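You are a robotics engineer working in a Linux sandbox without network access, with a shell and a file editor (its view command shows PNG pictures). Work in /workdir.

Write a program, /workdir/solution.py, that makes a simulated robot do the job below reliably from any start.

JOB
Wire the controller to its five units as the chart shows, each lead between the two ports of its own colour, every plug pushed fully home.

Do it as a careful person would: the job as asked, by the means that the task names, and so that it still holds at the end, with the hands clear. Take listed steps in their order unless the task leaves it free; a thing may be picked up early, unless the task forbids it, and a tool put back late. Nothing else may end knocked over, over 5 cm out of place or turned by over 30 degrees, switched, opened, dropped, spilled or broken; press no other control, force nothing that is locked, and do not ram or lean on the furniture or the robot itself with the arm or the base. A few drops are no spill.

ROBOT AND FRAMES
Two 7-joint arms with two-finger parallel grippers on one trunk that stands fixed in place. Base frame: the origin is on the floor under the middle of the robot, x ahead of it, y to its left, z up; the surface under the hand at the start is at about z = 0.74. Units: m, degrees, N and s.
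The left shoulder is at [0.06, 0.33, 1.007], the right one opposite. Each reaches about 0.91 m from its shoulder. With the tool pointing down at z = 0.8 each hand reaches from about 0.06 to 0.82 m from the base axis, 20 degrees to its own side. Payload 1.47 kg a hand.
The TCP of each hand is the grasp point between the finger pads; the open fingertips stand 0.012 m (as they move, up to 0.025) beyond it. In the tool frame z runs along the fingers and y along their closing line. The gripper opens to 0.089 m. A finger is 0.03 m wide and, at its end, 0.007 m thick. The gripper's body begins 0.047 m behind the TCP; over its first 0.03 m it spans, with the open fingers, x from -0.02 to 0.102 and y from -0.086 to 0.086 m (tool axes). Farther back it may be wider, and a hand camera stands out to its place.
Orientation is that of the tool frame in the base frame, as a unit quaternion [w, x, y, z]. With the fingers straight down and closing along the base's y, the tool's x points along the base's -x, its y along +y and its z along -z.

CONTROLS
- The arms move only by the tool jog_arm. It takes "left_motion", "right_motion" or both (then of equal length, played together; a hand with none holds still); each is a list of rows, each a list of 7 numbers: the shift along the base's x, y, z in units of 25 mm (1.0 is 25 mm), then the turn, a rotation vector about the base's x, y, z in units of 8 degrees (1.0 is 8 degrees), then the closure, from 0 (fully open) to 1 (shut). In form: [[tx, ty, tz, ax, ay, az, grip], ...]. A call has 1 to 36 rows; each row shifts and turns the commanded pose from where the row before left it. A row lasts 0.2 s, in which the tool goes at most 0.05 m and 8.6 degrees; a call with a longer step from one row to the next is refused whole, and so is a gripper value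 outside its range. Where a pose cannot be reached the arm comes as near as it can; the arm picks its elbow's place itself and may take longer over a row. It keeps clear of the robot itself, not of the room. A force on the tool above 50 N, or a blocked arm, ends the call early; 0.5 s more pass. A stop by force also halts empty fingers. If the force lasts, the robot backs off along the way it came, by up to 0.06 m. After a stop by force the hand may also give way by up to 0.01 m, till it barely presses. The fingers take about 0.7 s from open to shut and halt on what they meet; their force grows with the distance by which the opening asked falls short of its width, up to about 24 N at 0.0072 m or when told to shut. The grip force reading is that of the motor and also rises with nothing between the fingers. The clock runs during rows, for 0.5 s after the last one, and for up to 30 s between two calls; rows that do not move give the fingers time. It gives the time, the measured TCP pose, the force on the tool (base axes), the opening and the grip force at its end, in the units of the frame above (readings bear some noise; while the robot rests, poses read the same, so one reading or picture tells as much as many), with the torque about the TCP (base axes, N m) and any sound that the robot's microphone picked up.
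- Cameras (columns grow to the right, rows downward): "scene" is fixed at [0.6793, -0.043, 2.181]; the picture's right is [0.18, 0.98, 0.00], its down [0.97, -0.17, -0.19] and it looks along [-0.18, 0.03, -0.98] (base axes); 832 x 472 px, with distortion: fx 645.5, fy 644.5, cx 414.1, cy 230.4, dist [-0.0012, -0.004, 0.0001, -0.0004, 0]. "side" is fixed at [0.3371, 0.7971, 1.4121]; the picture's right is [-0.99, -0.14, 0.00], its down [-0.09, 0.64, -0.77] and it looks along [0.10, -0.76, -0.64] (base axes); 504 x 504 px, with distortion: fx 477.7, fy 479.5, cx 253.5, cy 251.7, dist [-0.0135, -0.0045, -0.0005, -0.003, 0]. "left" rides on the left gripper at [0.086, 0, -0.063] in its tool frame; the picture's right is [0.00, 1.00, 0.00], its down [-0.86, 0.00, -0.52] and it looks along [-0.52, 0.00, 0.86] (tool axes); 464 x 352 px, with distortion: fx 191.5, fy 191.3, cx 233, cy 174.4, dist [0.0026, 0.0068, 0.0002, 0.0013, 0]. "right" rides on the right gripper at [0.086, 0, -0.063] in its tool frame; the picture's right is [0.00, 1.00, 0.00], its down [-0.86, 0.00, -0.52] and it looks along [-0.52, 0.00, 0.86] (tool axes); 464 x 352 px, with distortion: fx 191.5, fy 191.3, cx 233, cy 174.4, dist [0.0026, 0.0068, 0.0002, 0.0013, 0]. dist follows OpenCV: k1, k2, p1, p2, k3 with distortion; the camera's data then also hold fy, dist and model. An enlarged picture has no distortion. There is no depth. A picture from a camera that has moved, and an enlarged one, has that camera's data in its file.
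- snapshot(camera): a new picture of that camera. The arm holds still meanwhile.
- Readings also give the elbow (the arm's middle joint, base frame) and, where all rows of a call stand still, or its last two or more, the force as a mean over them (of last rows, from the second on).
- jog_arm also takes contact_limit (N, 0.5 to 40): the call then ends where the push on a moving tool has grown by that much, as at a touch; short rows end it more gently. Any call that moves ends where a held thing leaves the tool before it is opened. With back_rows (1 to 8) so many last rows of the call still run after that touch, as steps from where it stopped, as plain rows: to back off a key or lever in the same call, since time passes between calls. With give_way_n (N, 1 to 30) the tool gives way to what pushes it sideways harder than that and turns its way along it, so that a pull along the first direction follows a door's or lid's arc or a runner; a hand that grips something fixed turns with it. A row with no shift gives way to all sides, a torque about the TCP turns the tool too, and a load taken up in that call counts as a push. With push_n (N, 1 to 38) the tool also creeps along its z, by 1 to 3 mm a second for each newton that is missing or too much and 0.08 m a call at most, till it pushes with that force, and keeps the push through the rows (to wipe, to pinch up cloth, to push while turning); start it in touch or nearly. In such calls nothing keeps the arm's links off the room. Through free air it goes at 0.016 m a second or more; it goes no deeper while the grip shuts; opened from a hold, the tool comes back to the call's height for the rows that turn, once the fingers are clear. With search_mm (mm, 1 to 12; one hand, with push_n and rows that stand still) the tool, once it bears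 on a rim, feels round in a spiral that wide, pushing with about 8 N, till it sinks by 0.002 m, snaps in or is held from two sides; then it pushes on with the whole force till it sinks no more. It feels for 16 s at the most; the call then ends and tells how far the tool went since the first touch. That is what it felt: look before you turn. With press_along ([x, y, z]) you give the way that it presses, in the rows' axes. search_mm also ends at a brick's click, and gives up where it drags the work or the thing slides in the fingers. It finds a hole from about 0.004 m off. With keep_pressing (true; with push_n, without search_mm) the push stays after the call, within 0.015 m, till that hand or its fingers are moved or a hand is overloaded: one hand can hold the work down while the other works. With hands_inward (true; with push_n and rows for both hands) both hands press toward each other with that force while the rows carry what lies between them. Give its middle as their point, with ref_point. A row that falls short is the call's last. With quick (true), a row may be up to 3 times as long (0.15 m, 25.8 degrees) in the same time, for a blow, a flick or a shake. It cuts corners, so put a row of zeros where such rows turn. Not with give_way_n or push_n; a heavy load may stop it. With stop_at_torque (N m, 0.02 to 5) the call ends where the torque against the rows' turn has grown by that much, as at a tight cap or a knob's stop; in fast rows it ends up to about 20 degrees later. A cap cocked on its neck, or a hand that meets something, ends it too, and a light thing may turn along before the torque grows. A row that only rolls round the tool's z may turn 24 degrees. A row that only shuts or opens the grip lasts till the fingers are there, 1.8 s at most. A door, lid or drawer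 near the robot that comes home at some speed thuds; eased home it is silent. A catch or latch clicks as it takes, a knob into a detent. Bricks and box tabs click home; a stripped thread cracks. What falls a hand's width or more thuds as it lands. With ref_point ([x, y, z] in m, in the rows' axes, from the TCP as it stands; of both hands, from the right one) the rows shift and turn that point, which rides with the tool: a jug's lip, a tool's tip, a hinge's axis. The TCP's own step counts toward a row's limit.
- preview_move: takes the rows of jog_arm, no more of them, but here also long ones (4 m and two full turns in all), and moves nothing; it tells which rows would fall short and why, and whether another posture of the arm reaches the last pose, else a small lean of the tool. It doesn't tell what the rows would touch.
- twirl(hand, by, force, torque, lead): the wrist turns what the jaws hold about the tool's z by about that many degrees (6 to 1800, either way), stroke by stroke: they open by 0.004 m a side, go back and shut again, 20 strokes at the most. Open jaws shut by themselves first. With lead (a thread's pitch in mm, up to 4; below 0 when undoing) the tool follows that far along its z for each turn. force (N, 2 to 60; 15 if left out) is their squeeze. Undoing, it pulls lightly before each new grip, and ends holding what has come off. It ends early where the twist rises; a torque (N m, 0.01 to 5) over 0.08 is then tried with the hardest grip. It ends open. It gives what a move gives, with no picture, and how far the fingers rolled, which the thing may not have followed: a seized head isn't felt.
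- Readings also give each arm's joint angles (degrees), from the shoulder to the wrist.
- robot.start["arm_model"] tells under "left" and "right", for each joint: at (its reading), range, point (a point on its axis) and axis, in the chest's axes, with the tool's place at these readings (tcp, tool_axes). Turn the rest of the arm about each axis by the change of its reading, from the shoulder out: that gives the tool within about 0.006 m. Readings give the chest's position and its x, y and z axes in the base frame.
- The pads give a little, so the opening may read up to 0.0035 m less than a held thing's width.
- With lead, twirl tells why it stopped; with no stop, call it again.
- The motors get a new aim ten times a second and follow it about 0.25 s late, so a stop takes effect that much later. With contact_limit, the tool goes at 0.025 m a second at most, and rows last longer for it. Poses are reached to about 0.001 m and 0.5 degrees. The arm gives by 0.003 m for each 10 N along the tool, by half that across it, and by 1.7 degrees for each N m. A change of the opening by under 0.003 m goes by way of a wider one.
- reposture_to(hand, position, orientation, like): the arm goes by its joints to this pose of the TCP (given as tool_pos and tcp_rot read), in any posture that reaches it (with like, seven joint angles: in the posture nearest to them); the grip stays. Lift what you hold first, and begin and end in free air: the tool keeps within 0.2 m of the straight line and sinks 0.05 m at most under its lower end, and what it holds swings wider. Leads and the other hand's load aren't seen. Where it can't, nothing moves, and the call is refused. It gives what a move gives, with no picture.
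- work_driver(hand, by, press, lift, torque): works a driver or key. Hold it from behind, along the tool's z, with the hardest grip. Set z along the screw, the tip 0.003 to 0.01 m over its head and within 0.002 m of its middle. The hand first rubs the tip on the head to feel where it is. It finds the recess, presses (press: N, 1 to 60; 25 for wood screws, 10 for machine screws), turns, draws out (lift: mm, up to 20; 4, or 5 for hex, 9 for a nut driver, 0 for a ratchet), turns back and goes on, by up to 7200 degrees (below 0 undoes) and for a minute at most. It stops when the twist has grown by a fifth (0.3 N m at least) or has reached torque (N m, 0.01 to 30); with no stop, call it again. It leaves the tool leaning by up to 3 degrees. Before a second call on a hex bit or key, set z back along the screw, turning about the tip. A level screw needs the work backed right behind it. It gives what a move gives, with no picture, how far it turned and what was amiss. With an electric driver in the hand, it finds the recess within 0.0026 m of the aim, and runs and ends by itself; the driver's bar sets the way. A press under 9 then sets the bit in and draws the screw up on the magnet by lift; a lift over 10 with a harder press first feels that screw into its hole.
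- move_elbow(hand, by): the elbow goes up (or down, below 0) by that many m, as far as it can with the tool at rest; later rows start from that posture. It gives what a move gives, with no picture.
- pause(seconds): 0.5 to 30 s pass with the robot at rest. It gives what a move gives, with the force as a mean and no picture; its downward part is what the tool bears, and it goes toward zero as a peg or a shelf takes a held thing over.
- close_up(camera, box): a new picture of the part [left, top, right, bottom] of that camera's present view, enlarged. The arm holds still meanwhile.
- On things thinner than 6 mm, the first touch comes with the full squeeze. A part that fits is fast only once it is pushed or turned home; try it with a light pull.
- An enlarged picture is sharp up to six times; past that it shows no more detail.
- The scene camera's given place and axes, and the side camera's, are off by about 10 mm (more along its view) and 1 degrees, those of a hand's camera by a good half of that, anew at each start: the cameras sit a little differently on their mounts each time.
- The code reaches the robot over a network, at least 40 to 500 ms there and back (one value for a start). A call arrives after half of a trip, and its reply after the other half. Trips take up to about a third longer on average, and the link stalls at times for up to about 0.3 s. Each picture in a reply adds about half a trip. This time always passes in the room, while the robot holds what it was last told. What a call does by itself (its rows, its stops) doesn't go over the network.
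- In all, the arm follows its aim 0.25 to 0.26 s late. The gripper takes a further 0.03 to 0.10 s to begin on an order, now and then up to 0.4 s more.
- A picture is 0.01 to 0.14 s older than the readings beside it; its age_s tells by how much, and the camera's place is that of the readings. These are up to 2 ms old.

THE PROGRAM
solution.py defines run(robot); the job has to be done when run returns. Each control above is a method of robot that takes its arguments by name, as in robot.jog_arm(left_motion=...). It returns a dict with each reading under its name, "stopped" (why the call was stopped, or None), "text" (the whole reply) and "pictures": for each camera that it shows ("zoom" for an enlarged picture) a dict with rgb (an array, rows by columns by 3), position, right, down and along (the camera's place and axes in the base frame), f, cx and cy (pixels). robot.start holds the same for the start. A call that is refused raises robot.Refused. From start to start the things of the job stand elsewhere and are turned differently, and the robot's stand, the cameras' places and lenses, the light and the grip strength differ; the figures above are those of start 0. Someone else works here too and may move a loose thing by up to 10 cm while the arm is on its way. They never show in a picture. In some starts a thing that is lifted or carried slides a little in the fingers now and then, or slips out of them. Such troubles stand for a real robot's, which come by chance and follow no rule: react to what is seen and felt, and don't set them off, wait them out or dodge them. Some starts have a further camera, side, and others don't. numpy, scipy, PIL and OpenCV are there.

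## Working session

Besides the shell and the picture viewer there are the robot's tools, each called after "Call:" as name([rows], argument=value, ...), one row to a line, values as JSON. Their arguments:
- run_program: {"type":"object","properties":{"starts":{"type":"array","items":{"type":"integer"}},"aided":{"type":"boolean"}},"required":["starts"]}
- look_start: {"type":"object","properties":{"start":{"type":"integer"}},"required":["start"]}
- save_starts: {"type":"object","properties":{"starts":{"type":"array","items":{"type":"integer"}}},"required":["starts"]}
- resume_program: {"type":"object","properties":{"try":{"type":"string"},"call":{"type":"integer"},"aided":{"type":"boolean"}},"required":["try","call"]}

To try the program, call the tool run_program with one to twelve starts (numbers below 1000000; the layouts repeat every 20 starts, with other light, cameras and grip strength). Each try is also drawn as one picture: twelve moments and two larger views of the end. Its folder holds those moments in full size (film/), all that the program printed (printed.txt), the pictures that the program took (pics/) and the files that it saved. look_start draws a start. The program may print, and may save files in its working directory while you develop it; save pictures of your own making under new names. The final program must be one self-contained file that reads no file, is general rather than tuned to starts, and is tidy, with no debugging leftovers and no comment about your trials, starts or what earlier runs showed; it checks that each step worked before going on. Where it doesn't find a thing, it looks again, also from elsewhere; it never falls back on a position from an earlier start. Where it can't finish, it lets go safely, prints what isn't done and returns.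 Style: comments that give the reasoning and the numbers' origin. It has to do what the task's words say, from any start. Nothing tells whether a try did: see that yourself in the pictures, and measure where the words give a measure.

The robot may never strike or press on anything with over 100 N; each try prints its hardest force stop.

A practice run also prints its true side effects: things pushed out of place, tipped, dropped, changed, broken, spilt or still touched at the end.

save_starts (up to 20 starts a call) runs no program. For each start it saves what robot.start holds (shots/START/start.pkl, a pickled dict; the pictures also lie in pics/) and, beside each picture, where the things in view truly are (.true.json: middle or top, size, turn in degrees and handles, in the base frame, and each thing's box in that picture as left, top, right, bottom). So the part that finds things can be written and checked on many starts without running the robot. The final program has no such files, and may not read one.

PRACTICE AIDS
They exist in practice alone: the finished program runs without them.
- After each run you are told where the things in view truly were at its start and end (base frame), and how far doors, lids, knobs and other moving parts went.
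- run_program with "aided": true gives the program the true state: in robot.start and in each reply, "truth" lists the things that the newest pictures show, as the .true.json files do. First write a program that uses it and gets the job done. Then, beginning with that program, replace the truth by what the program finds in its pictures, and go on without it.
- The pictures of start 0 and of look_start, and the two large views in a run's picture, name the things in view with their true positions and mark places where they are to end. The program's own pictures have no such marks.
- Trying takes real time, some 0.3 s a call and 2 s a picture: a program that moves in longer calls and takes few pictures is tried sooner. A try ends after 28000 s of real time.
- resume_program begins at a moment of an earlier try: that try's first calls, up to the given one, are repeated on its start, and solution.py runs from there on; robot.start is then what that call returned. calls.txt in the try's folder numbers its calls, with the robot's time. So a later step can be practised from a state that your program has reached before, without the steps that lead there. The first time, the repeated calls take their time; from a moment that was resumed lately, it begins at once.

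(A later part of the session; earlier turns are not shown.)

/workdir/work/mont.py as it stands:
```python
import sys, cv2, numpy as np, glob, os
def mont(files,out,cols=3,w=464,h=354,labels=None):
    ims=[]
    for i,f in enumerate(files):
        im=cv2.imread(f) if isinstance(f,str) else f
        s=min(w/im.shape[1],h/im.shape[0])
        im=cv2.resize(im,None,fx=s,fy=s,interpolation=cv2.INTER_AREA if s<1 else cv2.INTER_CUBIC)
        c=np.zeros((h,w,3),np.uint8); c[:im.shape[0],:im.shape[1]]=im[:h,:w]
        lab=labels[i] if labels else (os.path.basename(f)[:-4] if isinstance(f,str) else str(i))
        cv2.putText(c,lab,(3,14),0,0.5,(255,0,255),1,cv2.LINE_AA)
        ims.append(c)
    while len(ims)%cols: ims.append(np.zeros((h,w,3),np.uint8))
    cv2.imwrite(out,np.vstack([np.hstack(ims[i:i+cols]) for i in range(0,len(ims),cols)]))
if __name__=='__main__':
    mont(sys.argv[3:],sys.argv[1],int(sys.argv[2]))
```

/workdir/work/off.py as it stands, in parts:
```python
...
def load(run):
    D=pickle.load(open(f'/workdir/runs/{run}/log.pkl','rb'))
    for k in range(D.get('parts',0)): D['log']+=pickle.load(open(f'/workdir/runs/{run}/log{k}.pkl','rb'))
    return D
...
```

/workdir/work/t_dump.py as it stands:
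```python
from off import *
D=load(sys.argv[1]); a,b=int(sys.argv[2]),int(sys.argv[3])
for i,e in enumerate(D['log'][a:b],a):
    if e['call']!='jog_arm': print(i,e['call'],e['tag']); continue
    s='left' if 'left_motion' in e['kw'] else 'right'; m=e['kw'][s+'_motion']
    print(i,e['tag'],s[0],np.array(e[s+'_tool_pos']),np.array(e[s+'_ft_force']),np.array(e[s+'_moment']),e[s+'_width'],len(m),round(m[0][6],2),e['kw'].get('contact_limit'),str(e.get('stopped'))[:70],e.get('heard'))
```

View /workdir/work/m.png

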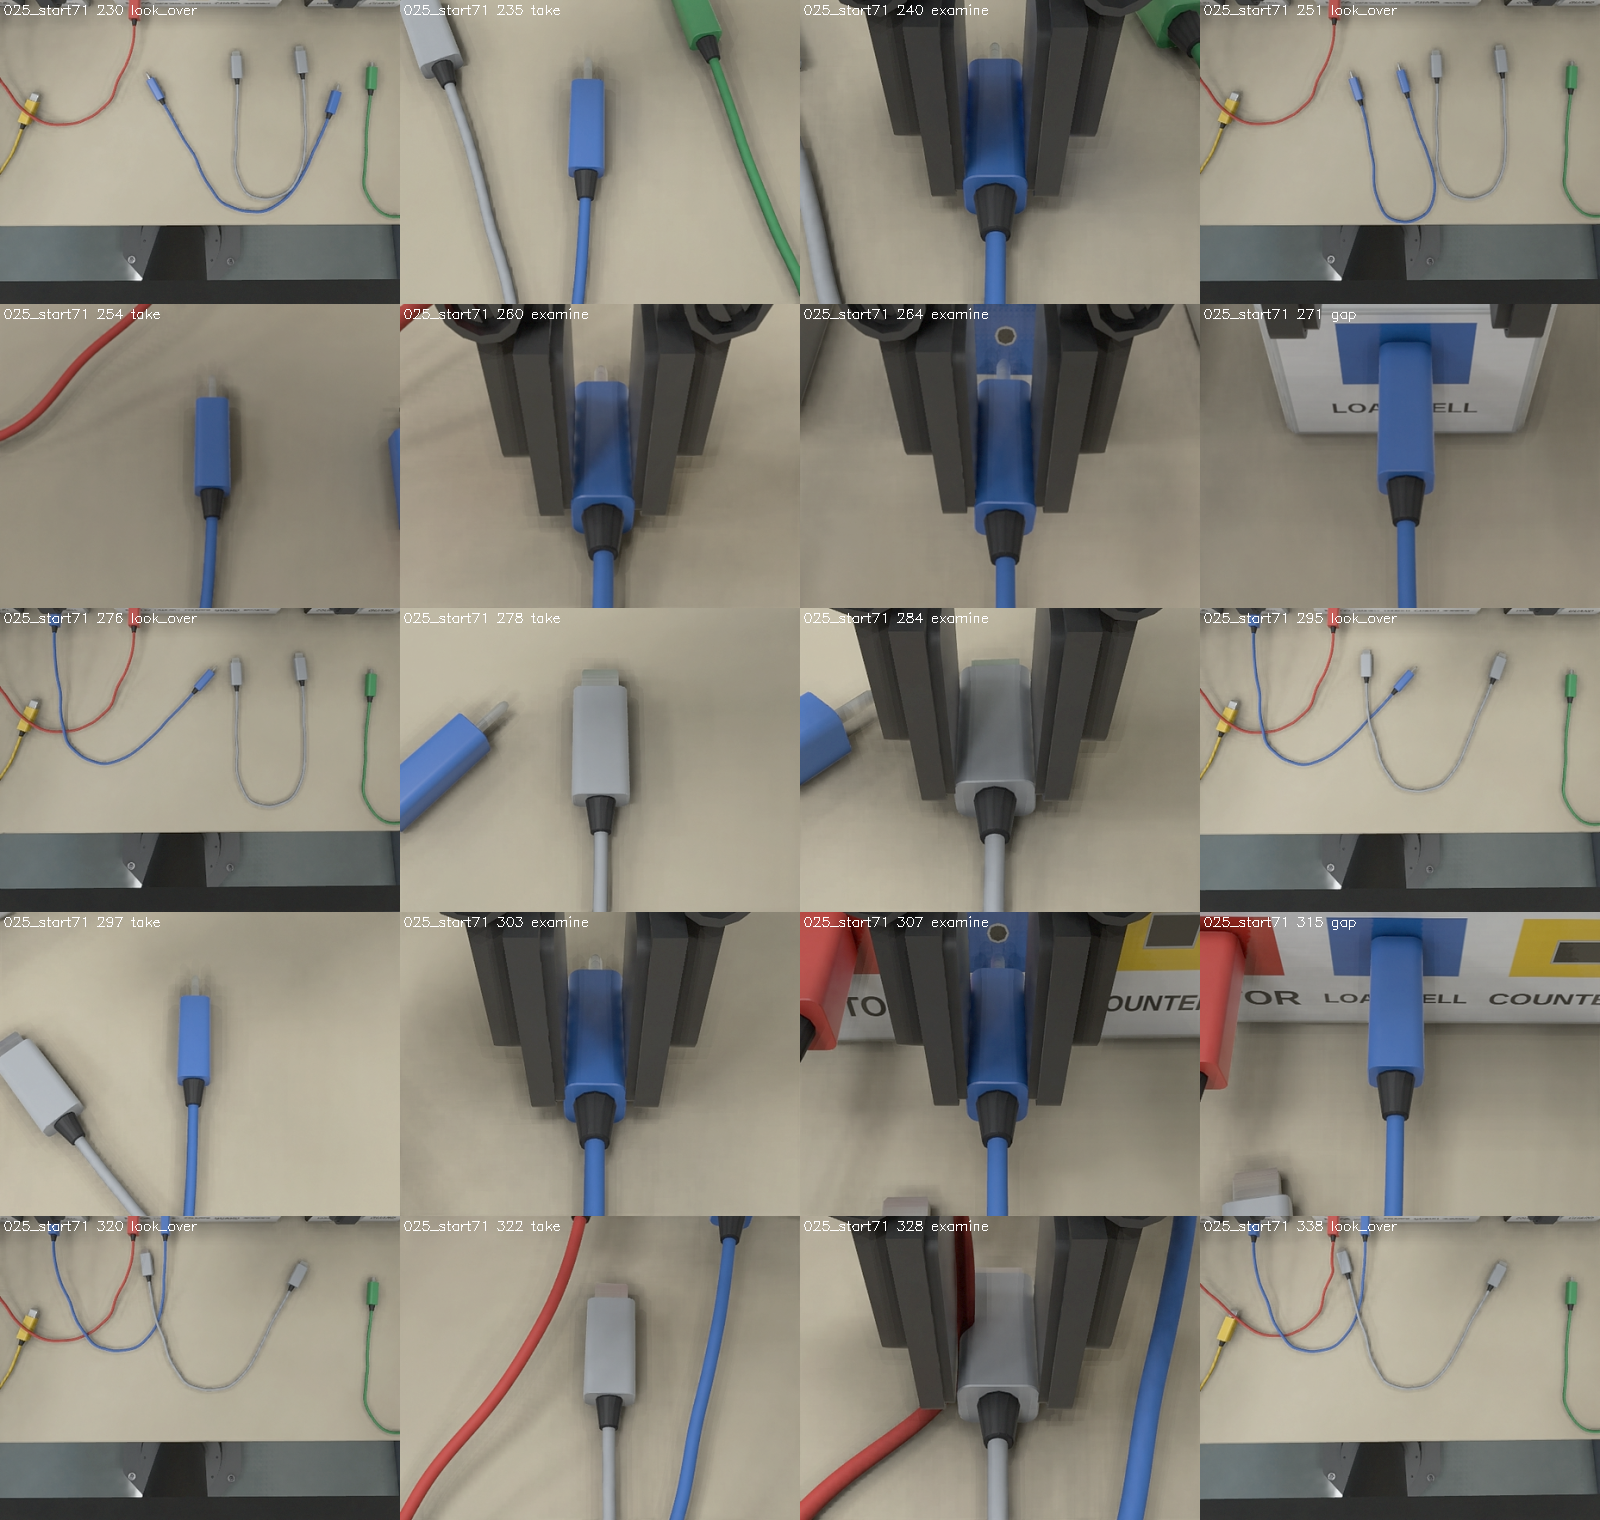

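```bash
cd /workdir/work && python3 t_dump.py 025_start71 328 334 | cut -c1-170; python3 t_dump.py 025_start71 347 353 | cut -c1-170; python3 t_dump.py 025_start71 369 374 | cut -c1-170;python3 t_dump.py 025_start71 620 626 | cut -c1-170; python3 t_dump.py 019_start52 562 567 | cut -c1-170;  python3 t_dump.py 019_start52 660 665 | cut -c1-170; cat > t_f2.py <<'E'
from off import *
import collections
V=collections.defaultdict(list)
for d in sorted(glob.glob('/workdir/runs/02[35]_start*'))+sorted(glob.glob('/workdir/runs/019_start*')):
    run=d.split('/')[-1]; L=load(run)['log']
    for i,e in enumerate(L):
        if e['call']!='jog_arm': continue
        s='left' if 'left_motion' in e['kw'] else 'right'; f=np.linalg.norm(e[s+'_ft_force']); z=e[s+'_tool_pos'][2]
        if e['tag']=='release' and z>0.86: V['rise'].append((f,run,i))
        if e['tag']=='carry': V['lift' if L[i-1]['tag']!='carry' else 'over' if L[i-2]['tag']!='carry' else 'down'].append((f,run,i))
for k,v in V.items():
    v.sort(reverse=True); print(k,len(v),np.percentile([x[0] for x in v],[50,90,99]),[(round(float(f),1),r[2:3]+r[9:],i) for f,r,i in v[:12]])
E
python3 t_f2.py
```

```text
328 close_up examine
329 carry r [0.538 0.018 0.845] [  8.4   3.6 -15.3] [-0.04 -0.07 -0.02] 0.0187 6 1.0 None None None
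330 carry r [ 0.34  -0.143  0.865] [-0.1 -0.6  0.5] [-0.02 -0.03  0.  ] 0.0 16 1.0 None None thud
331 carry r [ 0.341 -0.146  0.782] [ 0.6  1.1 -0.6] [-0.03  0.    0.  ] 0.0 6 1.0 None None None
332 release r [ 0.341 -0.146  0.782] [ 1.6 -0.5  0.3] [-0.02 -0.05  0.02] 0.0251 2 0.72 None None None
333 release r [ 0.34  -0.147  0.871] [-0.2  0.7  0.7] [0.01 0.   0.01] 0.0251 6 0.72 None None None
347 carry l [0.541 0.024 0.854] [-0.1 -0.4 -1.5] [-0.05  0.07  0.01] 0.0169 6 1.0 None None None
348 carry l [ 0.498 -0.029  0.842] [ 21.6  23.4 -17.1] [ 0.24 -0.11 -0.03] 0.0169 7 1.0 None None None
349 move_elbow carry
350 carry l [ 0.502 -0.023  0.842] [ 7.9  8.2 -7.1] [0.1  0.   0.02] 0.0169 3 1.0 None stopped in row 3 (left hand): the arm was blocked; the commanded pose  None
351 carry l [ 0.504 -0.02   0.851] [ 11.2  10.8 -12.7] [0.1  0.   0.04] 0.0169 2 1.0 None None None
352 carry l [0.532 0.011 0.864] [-0.7  0.5  0.3] [-0.05  0.01 -0.01] 0.0169 5 1.0 None None None
369 grip r [0.54  0.026 0.77 ] [-1.1  0.6 -0.3] [ 0.   -0.01  0.03] 0.0173 2 1.0 None None None
370 close_up examine
371 carry r [0.541 0.025 0.852] [ 1.8  1.8 -6.8] [ 0.06  0.01 -0.01] 0.0032 6 1.0 None None None
372 carry r [ 0.501 -0.006  0.859] [-1.   0.5  0.4] [ 0.01 -0.03 -0.01] 0.0 16 1.0 None stopped in row 5 (right hand): the held thing left the tool; the comma None
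373 release r [ 0.501 -0.006  0.86 ] [ 0.5  0.  -0.3] [-0.01  0.01  0.03] 0.0246 2 0.72 None None None
620 close_up examine
621 carry r [0.513 0.051 0.853] [ 2.9 -0.2 -4.8] [0.03 0.03 0.04] 0.0173 6 1.0 None None None
622 carry r [ 0.567 -0.06   0.858] [-0.1  0.1 -0.2] [ 0.01 -0.01  0.01] 0.0 8 1.0 None None None
623 carry r [ 0.569 -0.061  0.804] [0.4 0.7 0.1] [ 0.01  0.   -0.03] 0.0 4 1.0 None None None
624 release r [ 0.569 -0.061  0.804] [ 0.  -0.6 -0.6] [ 0.   -0.03  0.03] 0.0247 2 0.72 None None None
625 release r [ 0.57  -0.061  0.87 ] [-0.5  0.1 -0.2] [0.02 0.02 0.  ] 0.0247 5 0.72 None None None
562 close_up examine
563 carry r [ 0.443 -0.369  0.853] [ 0.6  0.  -0.1] [ 0.03 -0.03  0.03] 0.0174 6 1.0 None None None
564 carry r [ 0.514 -0.493  0.853] [-1.7  5.5 -3. ] [0.17 0.09 0.07] 0.0169 10 1.0 None None pop
565 carry r [ 0.516 -0.497  0.808] [-0.8  2.9  0.3] [0.1  0.02 0.06] 0.0169 4 1.0 None None None
566 close_up examine
660 close_up examine
661 carry r [ 0.49  -0.214  0.855] [-0.2  0.  -0.3] [ 0.   -0.01 -0.02] 0.0132 6 1.0 None None pop
662 carry r [ 0.52  -0.151  0.854] [-0.4 -1.1 -0.7] [0.01 0.02 0.01] 0.0132 8 1.0 None None None
663 carry r [ 0.52  -0.151  0.804] [-0.1 -0.6  0.1] [ 0.03 -0.02  0.01] 0.0132 4 1.0 None None None
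664 close_up examine
lift 567 [0.787 1.273 2.031] [(17.8, '571', 329), (7.3, '571', 371), (5.6, '571', 621), (2.2, '362', 555), (2.1, '946', 479), (2.1, '952', 837), (2.0, '569', 867), (2.0, '552', 555), (1.9, '574', 259), (1.8, '378', 66), (1.8, '577', 628), (1.8, '5207', 632)]
over 567 [0.806 1.338 1.776] [(36.1, '571', 348), (6.5, '952', 564), (2.0, '552', 132), (1.9, '362', 69), (1.9, '569', 412), (1.8, '570', 797), (1.8, '570', 477), (1.7, '952', 452), (1.7, '570', 582), (1.7, '366', 69), (1.7, '559', 620), (1.6, '577', 742)]
down 566 [0.809 1.319 2.093] [(20.1, '571', 351), (13.4, '571', 350), (5.0, '559', 403), (3.0, '952', 565), (2.2, '570', 620), (2.2, '950', 94), (2.0, '376', 679), (1.9, '5207', 366), (1.8, '575', 237), (1.8, '362', 312), (1.7, '368', 654), (1.7, '559', 621)]
rise 882 [0.768 1.245 1.773] [(17.2, '569', 620), (15.7, '559', 660), (2.3, '367', 619), (2.3, '570', 660), (1.9, '376', 318), (1.9, '577', 75), (1.9, '362', 467), (1.9, '950', 769), (1.8, '574', 820), (1.8, '552', 163), (1.8, '5207', 90), (1.8, '5113', 114)]
```

```bash
cd /workdir; ls; ls work src runs | head -150; wc -l src/*.py
```

```text
pics
runs
shots
solution.py
src
start0
work
runs:
003_start0
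004_start0
005_start0
006_start0
007_start0
007_start14
007_start2
007_start9
008_start12
008_start18
008_start19
008_start2
009_start0
009_start2
010_start0
010_start18
010_start19
010_start2
011_start0
011_start18
011_start19
011_start2
012_start0
012_start18
012_start19
012_start2
013_start2
014_start21
014_start23
014_start24
014_start25
014_start26
014_start27
014_start28
014_start29
014_start30
014_start31
014_start32
014_start33
015_start21
015_start23
015_start24
015_start29
015_start30
015_start33
015_start34
015_start35
015_start36
015_start37
015_start38
015_start40
016_start21
016_start22
016_start23
016_start24
016_start29
016_start33
016_start35
016_start36
017_start21
017_start22
017_start23
017_start24
017_start29
017_start33
017_start35
017_start36
018_start45
018_start46
018_start47
018_start48
018_start50
018_start51
018_start52
018_start54
018_start57
018_start58
018_start59
018_start60
019_start46
019_start50
019_start52
019_start59
020_start100
020_start101
020_start102
020_start103
020_start104
020_start105
020_start106
020_start107
020_start108
020_start109
020_start110
020_start111
021_start112
021_start113
021_start114
021_start115
021_start116
021_start117
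021_start118
021_start119
021_start123
021_start130
021_start132
021_start139
022_start62
022_start66
022_start67
022_start68
022_start72
022_start79
023_start62
023_start66
023_start67
023_start68
023_start76
023_start78
024_start200
024_start201
024_start202
024_start203
024_start204
024_start205
024_start206
024_start207
024_start208
024_start209
024_start213
024_start215
025_start113
025_start207
025_start52
025_start59
025_start69
025_start70
025_start71
025_start74
025_start75
025_start77

src:
p0_head.py
p1_view.py
p2_hand.py
p3_ports.py
p4_leads.py
p5_plan.py
  111 src/p0_head.py
   54 src/p1_view.py
  173 src/p2_hand.py
  249 src/p3_ports.py
  354 src/p4_leads.py
  347 src/p5_plan.py
  448 src/p6_job.py
 1736 total
```

```bash
cd /workdir; cat src/p6_job.py
```

```text
# ---------------------------------------------------------------------------- the job

FINGER_REACH = 0.0254            # shut on a plug, the fingertips stand this far below the TCP
GRIP_Z = TABLE + FINGER_REACH + 0.0047   # so the tips just pass over a cable beside the plug
# How far behind the body's middle it is gripped. With the first the fingers end 6 mm off the
# port's face; the others get them past a thing that lies beside the body's front or back.
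GRIP_BACKS = 0.003, 0.012, -0.007
CARRY_Z = TABLE + 0.115          # takes a held plug 0.04 m over those already plugged in
LOOK_Z = TABLE + 0.13            # from here the camera sees a plug beneath the fingertips
SPARE = 0.012                    # how much wider than a plug the fingers open
MOVES_MOST = 80                  # five leads need 4 to 6 moves each; the rest is for setbacks
UNHOOKINGS_MOST = 8              # a hook takes one move, and five leads have few of them
ROUNDS_MOST = 5                  # how often the work is taken up before it is given up
PUSH = 17                        # a plug snaps in at 13 N; at 22 N it slides in the fingers


@dataclass
class Hold:
    """A plug in a hand: its middle and its own axes, both in the tool frame."""
    colour: str
    centre: np.ndarray
    axes: np.ndarray
    on_side: bool = False        # a flat plug that the fingers hold by its top and bottom

    def tool_pose(self, plug):
        """Where the tool must be for the held plug to be at this place."""
        axes = plug.axes @ self.axes.T
        return plug.centre - axes @ self.centre, axes

    def lean(self):
        """By how much the plug's nose is raised, and its left side, if the hand is upright."""
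        return np.degrees(np.arcsin(-self.axes[2, :2]))


class Job:
    """The two hands, what is known of the rig and the leads, and the steps of the work."""

    def __init__(self, robot):
        readings = dict(robot.start)
        self.hands = [Hand(robot, side, readings) for side in ('left', 'right')]
        self.rig = Rig()
        self.filled = set()      # ports that hold their plug
        self.doubtful = set()    # those of them whose plug is not known to be fully home
        self.moves = self.unhookings = 0
        self.task = None         # (colour, goals of its plugs) of the lead that is under way
        self.planned = None      # the leads as they lay when that was chosen
        self.tries = []          # (hand, plug) of each move, and once more if it went wrong
        self.lookouts = []       # (hand, pose, colours) of the latest look over the bench

    def other(self, hand):
        return self.hands[hand is self.hands[0]]

    def park(self):
        for hand in sorted(self.hands, key=lambda hand: hand.position[2]):
            hand.park()

    def unwired(self):
        return [colour for colour in KINDS
                if len(self.filled.intersection(self.rig.pair(colour))) < 2]

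    def unfinished(self):
        return [colour for colour in KINDS
                if colour in self.unwired() or self.doubtful.intersection(self.rig.pair(colour))]

    def withdraw(self):
        """Leaves both hands empty and clear of the work."""
        for hand in self.hands:
            self.let_go(hand)
        self.park()

    # ------------------------------------------------------------------------ looking

    def lookout(self, hand, left, depth=0.17):
        """The pose from which the camera, 0.45 m up, sees the bench past the fingers."""
        axes, camera = tool_axes(self.rig.heading, -22), self.rig.point(left, depth, TABLE + 0.45)
        # The wrist is then 0.175 m ahead of the camera. More than 0.61 m out from the shoulder,
        # the elbow is nearly straight and may stay so.
        wrist = math.sqrt(0.61 ** 2 - (camera[1] - hand.shoulder[1]) ** 2)
        camera[0] = min(camera[0], hand.shoulder[0] + wrist - 0.175)
        return camera - axes @ hand.mount[0], axes

    def slant(self, colours, point):
        """How far to the side of a view's camera a point lies."""
        return abs(self.rig.left(point) - self.rig.left(colours.view.position))

    def nearest_view(self, point):
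        return min((colours for _, _, colours in self.lookouts),
                   key=lambda colours: self.slant(colours, point))

    def look_over(self, shift, depth, least):
        """The leads whose two plugs show in three views from above."""
        rig = self.rig
        self.park()
        near, far = sorted(self.hands, key=lambda hand: -hand.sign * rig.origin[1])
        self.lookouts = []
        for hand, aside in ((far, 0.3), (near, 0.3), (near, 0.0)):
            left = shift + hand.sign * aside
            pose = self.lookout(hand, left, depth)
            if hand.miss(*pose)[0] > 0.012:
                hand.move(*pose)     # a pose that falls a little short serves as well
            view = hand.look(rig.point(left, depth + np.array([-0.18, 0.28])), margin=2)
            self.lookouts.append((hand, (hand.position, hand.axes), read_colours(view, rig)))
        leads = {}
        for colour in KINDS:
            plugs = self.choose_plugs(colour, least)
            if len(plugs) == 2:
                colours = self.nearest_view((plugs[0].centre + plugs[1].centre) / 2)
                leads[colour] = trace_lead(colours, colour, plugs)
        return leads

    def choose_plugs(self, colour, least):
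        """The two plugs of a colour: those in ports, then the best seen loose ones."""
        plugs = [seated(port) for port in self.rig.pair(colour) if port in self.filled]
        if len(plugs) == 2:
            return plugs
        found = []
        for _, _, colours in self.lookouts:
            # Seen at a slant, a plug in a port seems to lie on the bench further off.
            view = colours.view
            ghosts = [view.meet(view.project(plug.centre), LEAD_Z) for plug in plugs]
            for score, plug in find_plugs(colours, colour, self.rig):
                real = all(np.linalg.norm(plug.centre - ghost) > 0.025 for ghost in ghosts)
                if real and score > least:
                    found.append((score - self.slant(colours, plug.centre), plug))
        for _, plug in sorted(found, key=lambda item: -item[0]):
            if all(np.linalg.norm(plug.centre - other.centre) > 0.015 for other in plugs):
                plugs.append(plug)
        return plugs[:2]

    def find_leads(self):
        """Looks again from elsewhere while a lead is missing, then also for half hidden plugs.
        A lead that stays hidden may well show once the others have been moved."""
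        for shift, depth, least in ((0.0, 0.17, CLEAR_PLUG), (0.06, 0.10, CLEAR_PLUG),
                                    (-0.06, 0.21, FAINT_PLUG), (0.0, 0.14, FAINT_PLUG)):
            leads = self.look_over(shift, depth, least)
            if len(leads) == len(KINDS):
                break
        return leads

    def find_covers(self, leads):
        """Notes which lead lies on which, from an enlarged picture of each place where two meet."""
        loose = [lead for lead in leads.values() if not lead.wired]
        pairs = {pair: [] for pair in itertools.combinations(loose, 2) if gap_between(*pair) < 0.02}
        for hand, pose, colours in self.lookouts[::-1]:
            # A cable in the air shifts from view to view, so both are traced in this one.
            traced = functools.cache(lambda lead: trace_lead(colours, lead.colour, lead.plugs))
            for pair, found in pairs.items():
                seen = [traced(lead) for lead in pair]
                for stretches in contacts(*seen):
                    points = seen[0].line[stretches[0]]
                    if self.nearest_view(points.mean(0)) is colours:
                        hand.travel(*pose)
                        enlarged = colours.enlarged(hand.look(points, margin=12))
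                        found += [(k, point) for k, point in crossings(enlarged, seen, stretches)
                                  if is_new(point, found)]
        for pair, found in pairs.items():
            for k, point in binding(pair, found):
                pair[k].covers.append((pair[1 - k].colour, point))

    def examine(self, hand, hold, slack):
        """Sees how the plug sits in the fingers, where it may have slid or never lain flat.

        It is expected within slack along its axis. A free fit is true to about 0.5 mm and
        half a degree, so it is believed only where it is clearly the better one. The plug's rear
        must agree, since the edge of a hole beyond the plug can pass for its nose."""
        centre, axes = hand.position + hand.axes @ hold.centre, hand.axes @ hold.axes
        box = [[along, 0, up] for along in (-0.034, 0.034) for up in (-0.012, 0.012)]
        view = hand.look(centre + np.array(box) @ axes.T)
        expected = fit_plug(view, hold.colour, centre, axes, [slack, 0.0005, 0.0002, 1, 0.4, 0.3])
        free = fit_plug(view, hold.colour, centre, axes, [0.005, 0.001, 0.004, 12, 12, 2])
        better = free.score > 1.15 * expected.score and free.rear > 1.05 * expected.rear
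        fit = free if better else expected
        if fit.score < FITTING_PLUG:
            raise Trouble(f'the {hold.colour} plug does not sit between the fingers')
        hold.centre, hold.axes = (fit.centre - hand.position) @ hand.axes, hand.axes.T @ fit.axes

    def gap(self, hand, port):
        """The widest gap between a port and the body of its plug; None if it holds none."""
        home, kind = seated(port), KINDS[port.colour]
        for back, left in ((0.01, 0.0), (0.03, hand.sign * 0.03)):
            hand.travel(at_height(home.along(-back) + left * leftward(port.heading), LOOK_Z),
                        tool_axes(port.heading))
            view = hand.look(home.along([BODY / 2, -BODY / 2 - BOOT - kind.tip]), margin=12)
            fits = [fit_plug(view, port.colour, home.along(-out), home.axes,
                             [0.003, 0.0005, 0.0003, 2, 2, 2])
                    for out in np.arange(0, kind.tip, 0.008)]
            score, _, centre, axes = max(fits, key=lambda fit: fit.score)
            if score > FITTING_PLUG:
                # A plug that is cocked in its port stands off at one corner.
                cocked = abs(ahead(port.heading) @ axes[:, 1:]) @ [kind.width / 2, kind.height / 2]
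                return (home.centre - centre) @ ahead(port.heading) + cocked
        return None

    # ------------------------------------------------------------------------ handling

    def take(self, hand, colour, plug):
        """Looks at a loose plug from close by, since it may have been moved, and grips it."""
        hand.closure = 0.3       # wide enough to see the plug between the fingers
        heading = hand.nearest_heading(plug.centre, plug.heading)
        hand.travel(at_height(plug.centre, LOOK_Z), tool_axes(heading))
        around = np.array([-0.045, 0.045])
        colours = read_colours(hand.look(level_grid(plug.centre, around, around)), self.rig)
        score, plug = match_plug(colours, colour, plug.centre, 0.015)
        if score < FAINT_PLUG:
            raise Trouble(f'the {colour} plug is no longer where it was')
        return self.grip(hand, colour, plug)

    def descend(self, hand, position, axes):
        """Lowers the open fingers to a pose and tells whether nothing was in their way."""
        for height, step in ((0.022, GENTLE), (0.0, CREEP)):
            if not hand.move(position + height * UP, axes, step, contact_limit=6):
                hand.move(hand.position + 0.015 * UP, step=GENTLE)
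                return False
        hand.settle(position, axes)
        return True

    def grip(self, hand, colour, plug):
        """Grips a plug's body from above. Where the wrist cannot line up, the fingers turn it."""
        kind, heading = KINDS[colour], hand.nearest_heading(plug.centre, plug.heading)
        askew = math.radians(abs(wrap(heading - plug.heading)))
        hand.open_to(kind.width + SPARE + BODY * math.sin(askew))
        for back in GRIP_BACKS[:2] if plug.port else GRIP_BACKS:
            hold = Hold(colour, np.array([-back, 0, GRIP_Z - TABLE - kind.height / 2]), tool_axes())
            position, axes = hold.tool_pose(Plug(plug.centre, heading))
            if self.descend(hand, position, axes):
                break
        else:
            raise NoRoom(f'the hand could not get down to the {colour} plug')
        hand.open_to(0.0)
        hand.latched = False
        if not hand.holds:
            raise Trouble(f'the fingers missed the {colour} plug')
        hold.centre[2] += hand.position[2] - position[2]
        hold.on_side = kind.width - hand.width > 0.0012   # the flat ones are 2 mm lower or more
        if not hold.on_side:
            self.examine(hand, hold, 0.002)
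        return hold

    def carry(self, hand, position, axes):
        """Up, over and down to a tool pose."""
        hand.travel(at_height(hand.position, CARRY_Z), hand.axes, GENTLE)
        hand.travel(at_height(position, CARRY_Z), axes, GENTLE)
        hand.travel(position, axes, GENTLE)
        if not hand.holds:
            raise Trouble('a plug slipped out of the fingers')

    def release(self, hand):
        """Opens only a little, so that the fingers touch no neighbouring plug, and rises."""
        if hand.closure == 1:
            hand.open_to(max(hand.width, 0.013) + SPARE)
        hand.move(at_height(hand.position, max(LOOK_Z, hand.position[2])), step=GENTLE)

    def let_go(self, hand):
        """Lowers whatever the hand still holds till it touches, so that nothing is dropped."""
        if hand.holds:
            hand.move(at_height(hand.position, GRIP_Z), step=CREEP, contact_limit=4)
        self.release(hand)

    def lay_down(self, hand, hold, target):
        """Sets a held plug on the bench. The next look over the bench shows how it lies."""
        kind = KINDS[hold.colour]
        axes = tool_axes(hand.nearest_heading(target.centre, target.heading))
        position = at_height(target.centre, TABLE + kind.height / 2) - axes @ hold.centre
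        self.carry(hand, position + 0.012 * UP, axes)
        # A plug held on its side is let go 5 mm up, so that its cable can turn it back.
        height = 0.005 + (kind.width - kind.height) / 2 if hold.on_side else 0.001
        hand.move(position + height * UP, axes, CREEP, contact_limit=4)
        self.release(hand)

    def tow(self, hand, point, heading, pull):
        """Draws a cable over the bench. The next look from above shows where its plug has got."""
        axes = tool_axes(hand.nearest_heading(point, heading))
        if not hand.move(at_height(point, LOOK_Z), axes):
            return
        hand.open_to(0.028)      # the traced line is true to some millimetres
        if self.descend(hand, at_height(point, TABLE + FINGER_REACH + 0.001), axes):
            hand.open_to(0.0)
            hand.move(hand.position + 0.003 * UP, step=CREEP)
            # The pull stays below the 10 N that would draw the other plug from its port.
            hand.move(hand.position + pull, step=CREEP, contact_limit=5)
        self.release(hand)

    def push(self, hand, hold, port):
        """Pushes a held plug along its port's axis and tells whether it went home."""
        way, home = ahead(port.heading), hold.tool_pose(seated(port))[0]
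        # The first push may end on the catch's resistance; the second one meets the bottom.
        for _ in range(2):
            # The arm gives by some 9 mm before it pushes hard enough.
            beyond = hand.position + ((home - hand.position) @ way + 0.012) * way
            hand.jog(hand.rows_to(beyond, hand.axes, 0.002), contact_limit=PUSH)
            if not hand.holds:
                raise Trouble(f'the {hold.colour} plug slipped out of the fingers')
            if (home - hand.position) @ way > KINDS[hold.colour].tip - 0.002:
                return False     # it has met the rim
        return hand.latched or (home - hand.position) @ way < 0.001

    def plug_in(self, hand, hold, port):
        """Lines a held plug up 5 mm before its port and pushes it in. If it meets the rim, it
        is drawn back and examined again, and the next push begins by feeling for the hole."""
        kind, way, home = KINDS[hold.colour], ahead(port.heading), seated(port)
        if hold.on_side:
            raise Trouble(f'the {hold.colour} plug lay on its side')
        before = Plug(home.along(-kind.tip - 0.012), port.heading)
        self.carry(hand, *hold.tool_pose(before))
        for attempt in range(3):
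            self.examine(hand, hold, 0.0003)
            # The hand leans so that the plug is level. Beyond these bounds it would touch the box.
            pitch, roll = hold.lean()
            if not (-16 < pitch < 8 and abs(roll) < 28 and hold.centre[0] < 0.0005):
                raise Trouble(f'the {hold.colour} plug sits too badly in the fingers')
            position, axes = hold.tool_pose(before)
            hand.move(position + 0.007 * way, axes, CREEP)
            hand.settle(position + 0.007 * way, axes)
            if attempt:
                hand.move(position + 0.016 * way, axes, 0.001, contact_limit=3)
                hand.jog(hand.rest(10), push_n=14, search_mm=4, press_along=way.tolist())
            if self.push(hand, hold, port):
                self.release(hand)
                return
            # Straight back first, in case the tip is in the hole.
            hand.move(hand.position + ((position - hand.position) @ way) * way, step=CREEP)
        raise Trouble(f'the {hold.colour} plug does not go into its port')

    def secure(self, hand, port):
        """Notes whether a port holds its plug, and pushes one home that stands out."""
        self.other(hand).park()
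        # The fit is true to about 0.3 mm. What shows after a firm push is mostly that error.
        for tolerance in (0.0007, 0.001, 0.001):
            gap = self.gap(hand, port)
            if gap is None:
                self.filled.discard(port)
                return
            self.filled.add(port)
            if gap < tolerance:
                self.doubtful.discard(port)
                return
            self.doubtful.add(port)
            try:
                plug = Plug(seated(port).along(-gap), port.heading, port)
                self.push(hand, self.grip(hand, port.colour, plug), port)
            except Trouble as trouble:
                print(f'Setback: {trouble}.')
            self.release(hand)

    def move_plug(self, leads, hand, colour, plug, target):
        """One step of the plan. Whatever goes wrong, the hand ends empty."""
        self.other(hand).park()
        hold, again = None, any(same_place(plug, old) for _, old in self.tries[-1:])
        self.tries.append((hand, plug))
        try:
            if under_cable(leads, colour, plug) and not again:
                raise NoRoom(f'a cable runs across the {colour} plug')
            hold = self.take(hand, colour, plug)
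            if target.port:
                self.plug_in(hand, hold, target.port)
            else:
                self.lay_down(hand, hold, target)
        except Trouble as trouble:
            print(f'Setback: {trouble}.')
            self.task = None
            self.tries.append((hand, plug))
            if hold and hand.holds:
                self.lay_down(hand, hold, plug)
            else:
                self.let_go(hand)
            if isinstance(trouble, NoRoom):
                self.tow(hand, *plan_towing(self.rig, leads, colour, plug))
        if hold and target.port:
            self.secure(hand, target.port)

    # ------------------------------------------------------------------------ the whole

    def reluctance(self, hand, plug):
        """Dislike of a grip that the wrist cannot line up, that has failed before, or that
        keeps coming round."""
        askew = abs(wrap(hand.nearest_heading(plug.centre, plug.heading) - plug.heading))
        tries = sum(same_place(plug, old) for which, old in self.tries if which is hand)
        # Beyond 35 degrees, closing fingers would sooner push a plug away than turn it.
        return askew / 20 + 10 * (askew > 35) + 2 * max(tries - 1, 0)

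    def next_move(self, leads):
        """Keeps to the lead that is under way, and plans anew once it has arrived."""
        rig, hands = self.rig, self.hands
        for plug in (plug for lead in leads.values() for plug in lead.plugs):
            # Six entries are three failures running. Moving another plug may make room.
            plug.stuck = sum(same_place(plug, old) for _, old in self.tries[-6:]) == 6
        if self.task and not outdated(self.task, self.planned, leads):
            if move := plan_step(rig, hands, leads, *self.task, self.reluctance):
                return move
        self.find_covers(leads)
        self.task, self.planned = None, leads
        # Once half of all moves are spent, clearing the way is evidently not helping.
        impatience = max(0, self.moves - MOVES_MOST / 2) / 2
        for colour, goals in Ordering(rig, leads, impatience).steps():
            if leads[colour].covers and self.unhookings < UNHOOKINGS_MOST:
                if move := plan_unhooking(rig, hands, leads, self.reluctance):
                    self.unhookings += 1
                    return move
            if move := plan_step(rig, hands, leads, colour, goals, self.reluctance):
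                self.task = colour, goals
                return move
        raise Trouble('no lead that is left can be seen and taken')

    def survey(self):
        """Measures the rig from scratch, and keeps the result only if it is complete."""
        self.park()
        for hand in self.hands:
            hand.mount_error = np.zeros(6)
        rig = Rig()
        rig.survey(self.hands)
        self.rig = rig
        for hand in self.hands:
            hand.home = self.lookout(hand, hand.sign * 0.3)

    def wire(self):
        """Moves one plug after each look over the bench, till every port is filled."""
        if not self.rig.ports:
            self.survey()
        self.tries = []
        while self.unwired() and self.moves < MOVES_MOST:
            self.moves += 1
            leads = self.find_leads()
            self.move_plug(leads, *self.next_move(leads))
            if any(hand.heard_pop for hand in self.hands):
                self.check()

    def check(self):
        """Work on later leads may have tugged at earlier ones, so all ports are looked at again."""
        for hand in self.hands:
            hand.heard_pop = False
        self.doubtful = set(self.rig.ports)
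        for port in sorted(self.rig.ports, key=lambda port: port.centre[1]):
            self.secure(self.hands[int(port.centre[1] < 0)], port)


def run(robot):
    job = Job(robot)
    for _ in range(ROUNDS_MOST):
        for stage in (job.wire, job.check):
            try:
                stage()
            except Exception as trouble:   # whatever it was, what follows looks at things anew
                print(f'Setback: {trouble}.')
            job.withdraw()
        if not job.unfinished():
            print('All five leads are plugged in.')
            return
    print(f'Not done. These leads are not fully plugged in: {", ".join(job.unfinished())}.')
```

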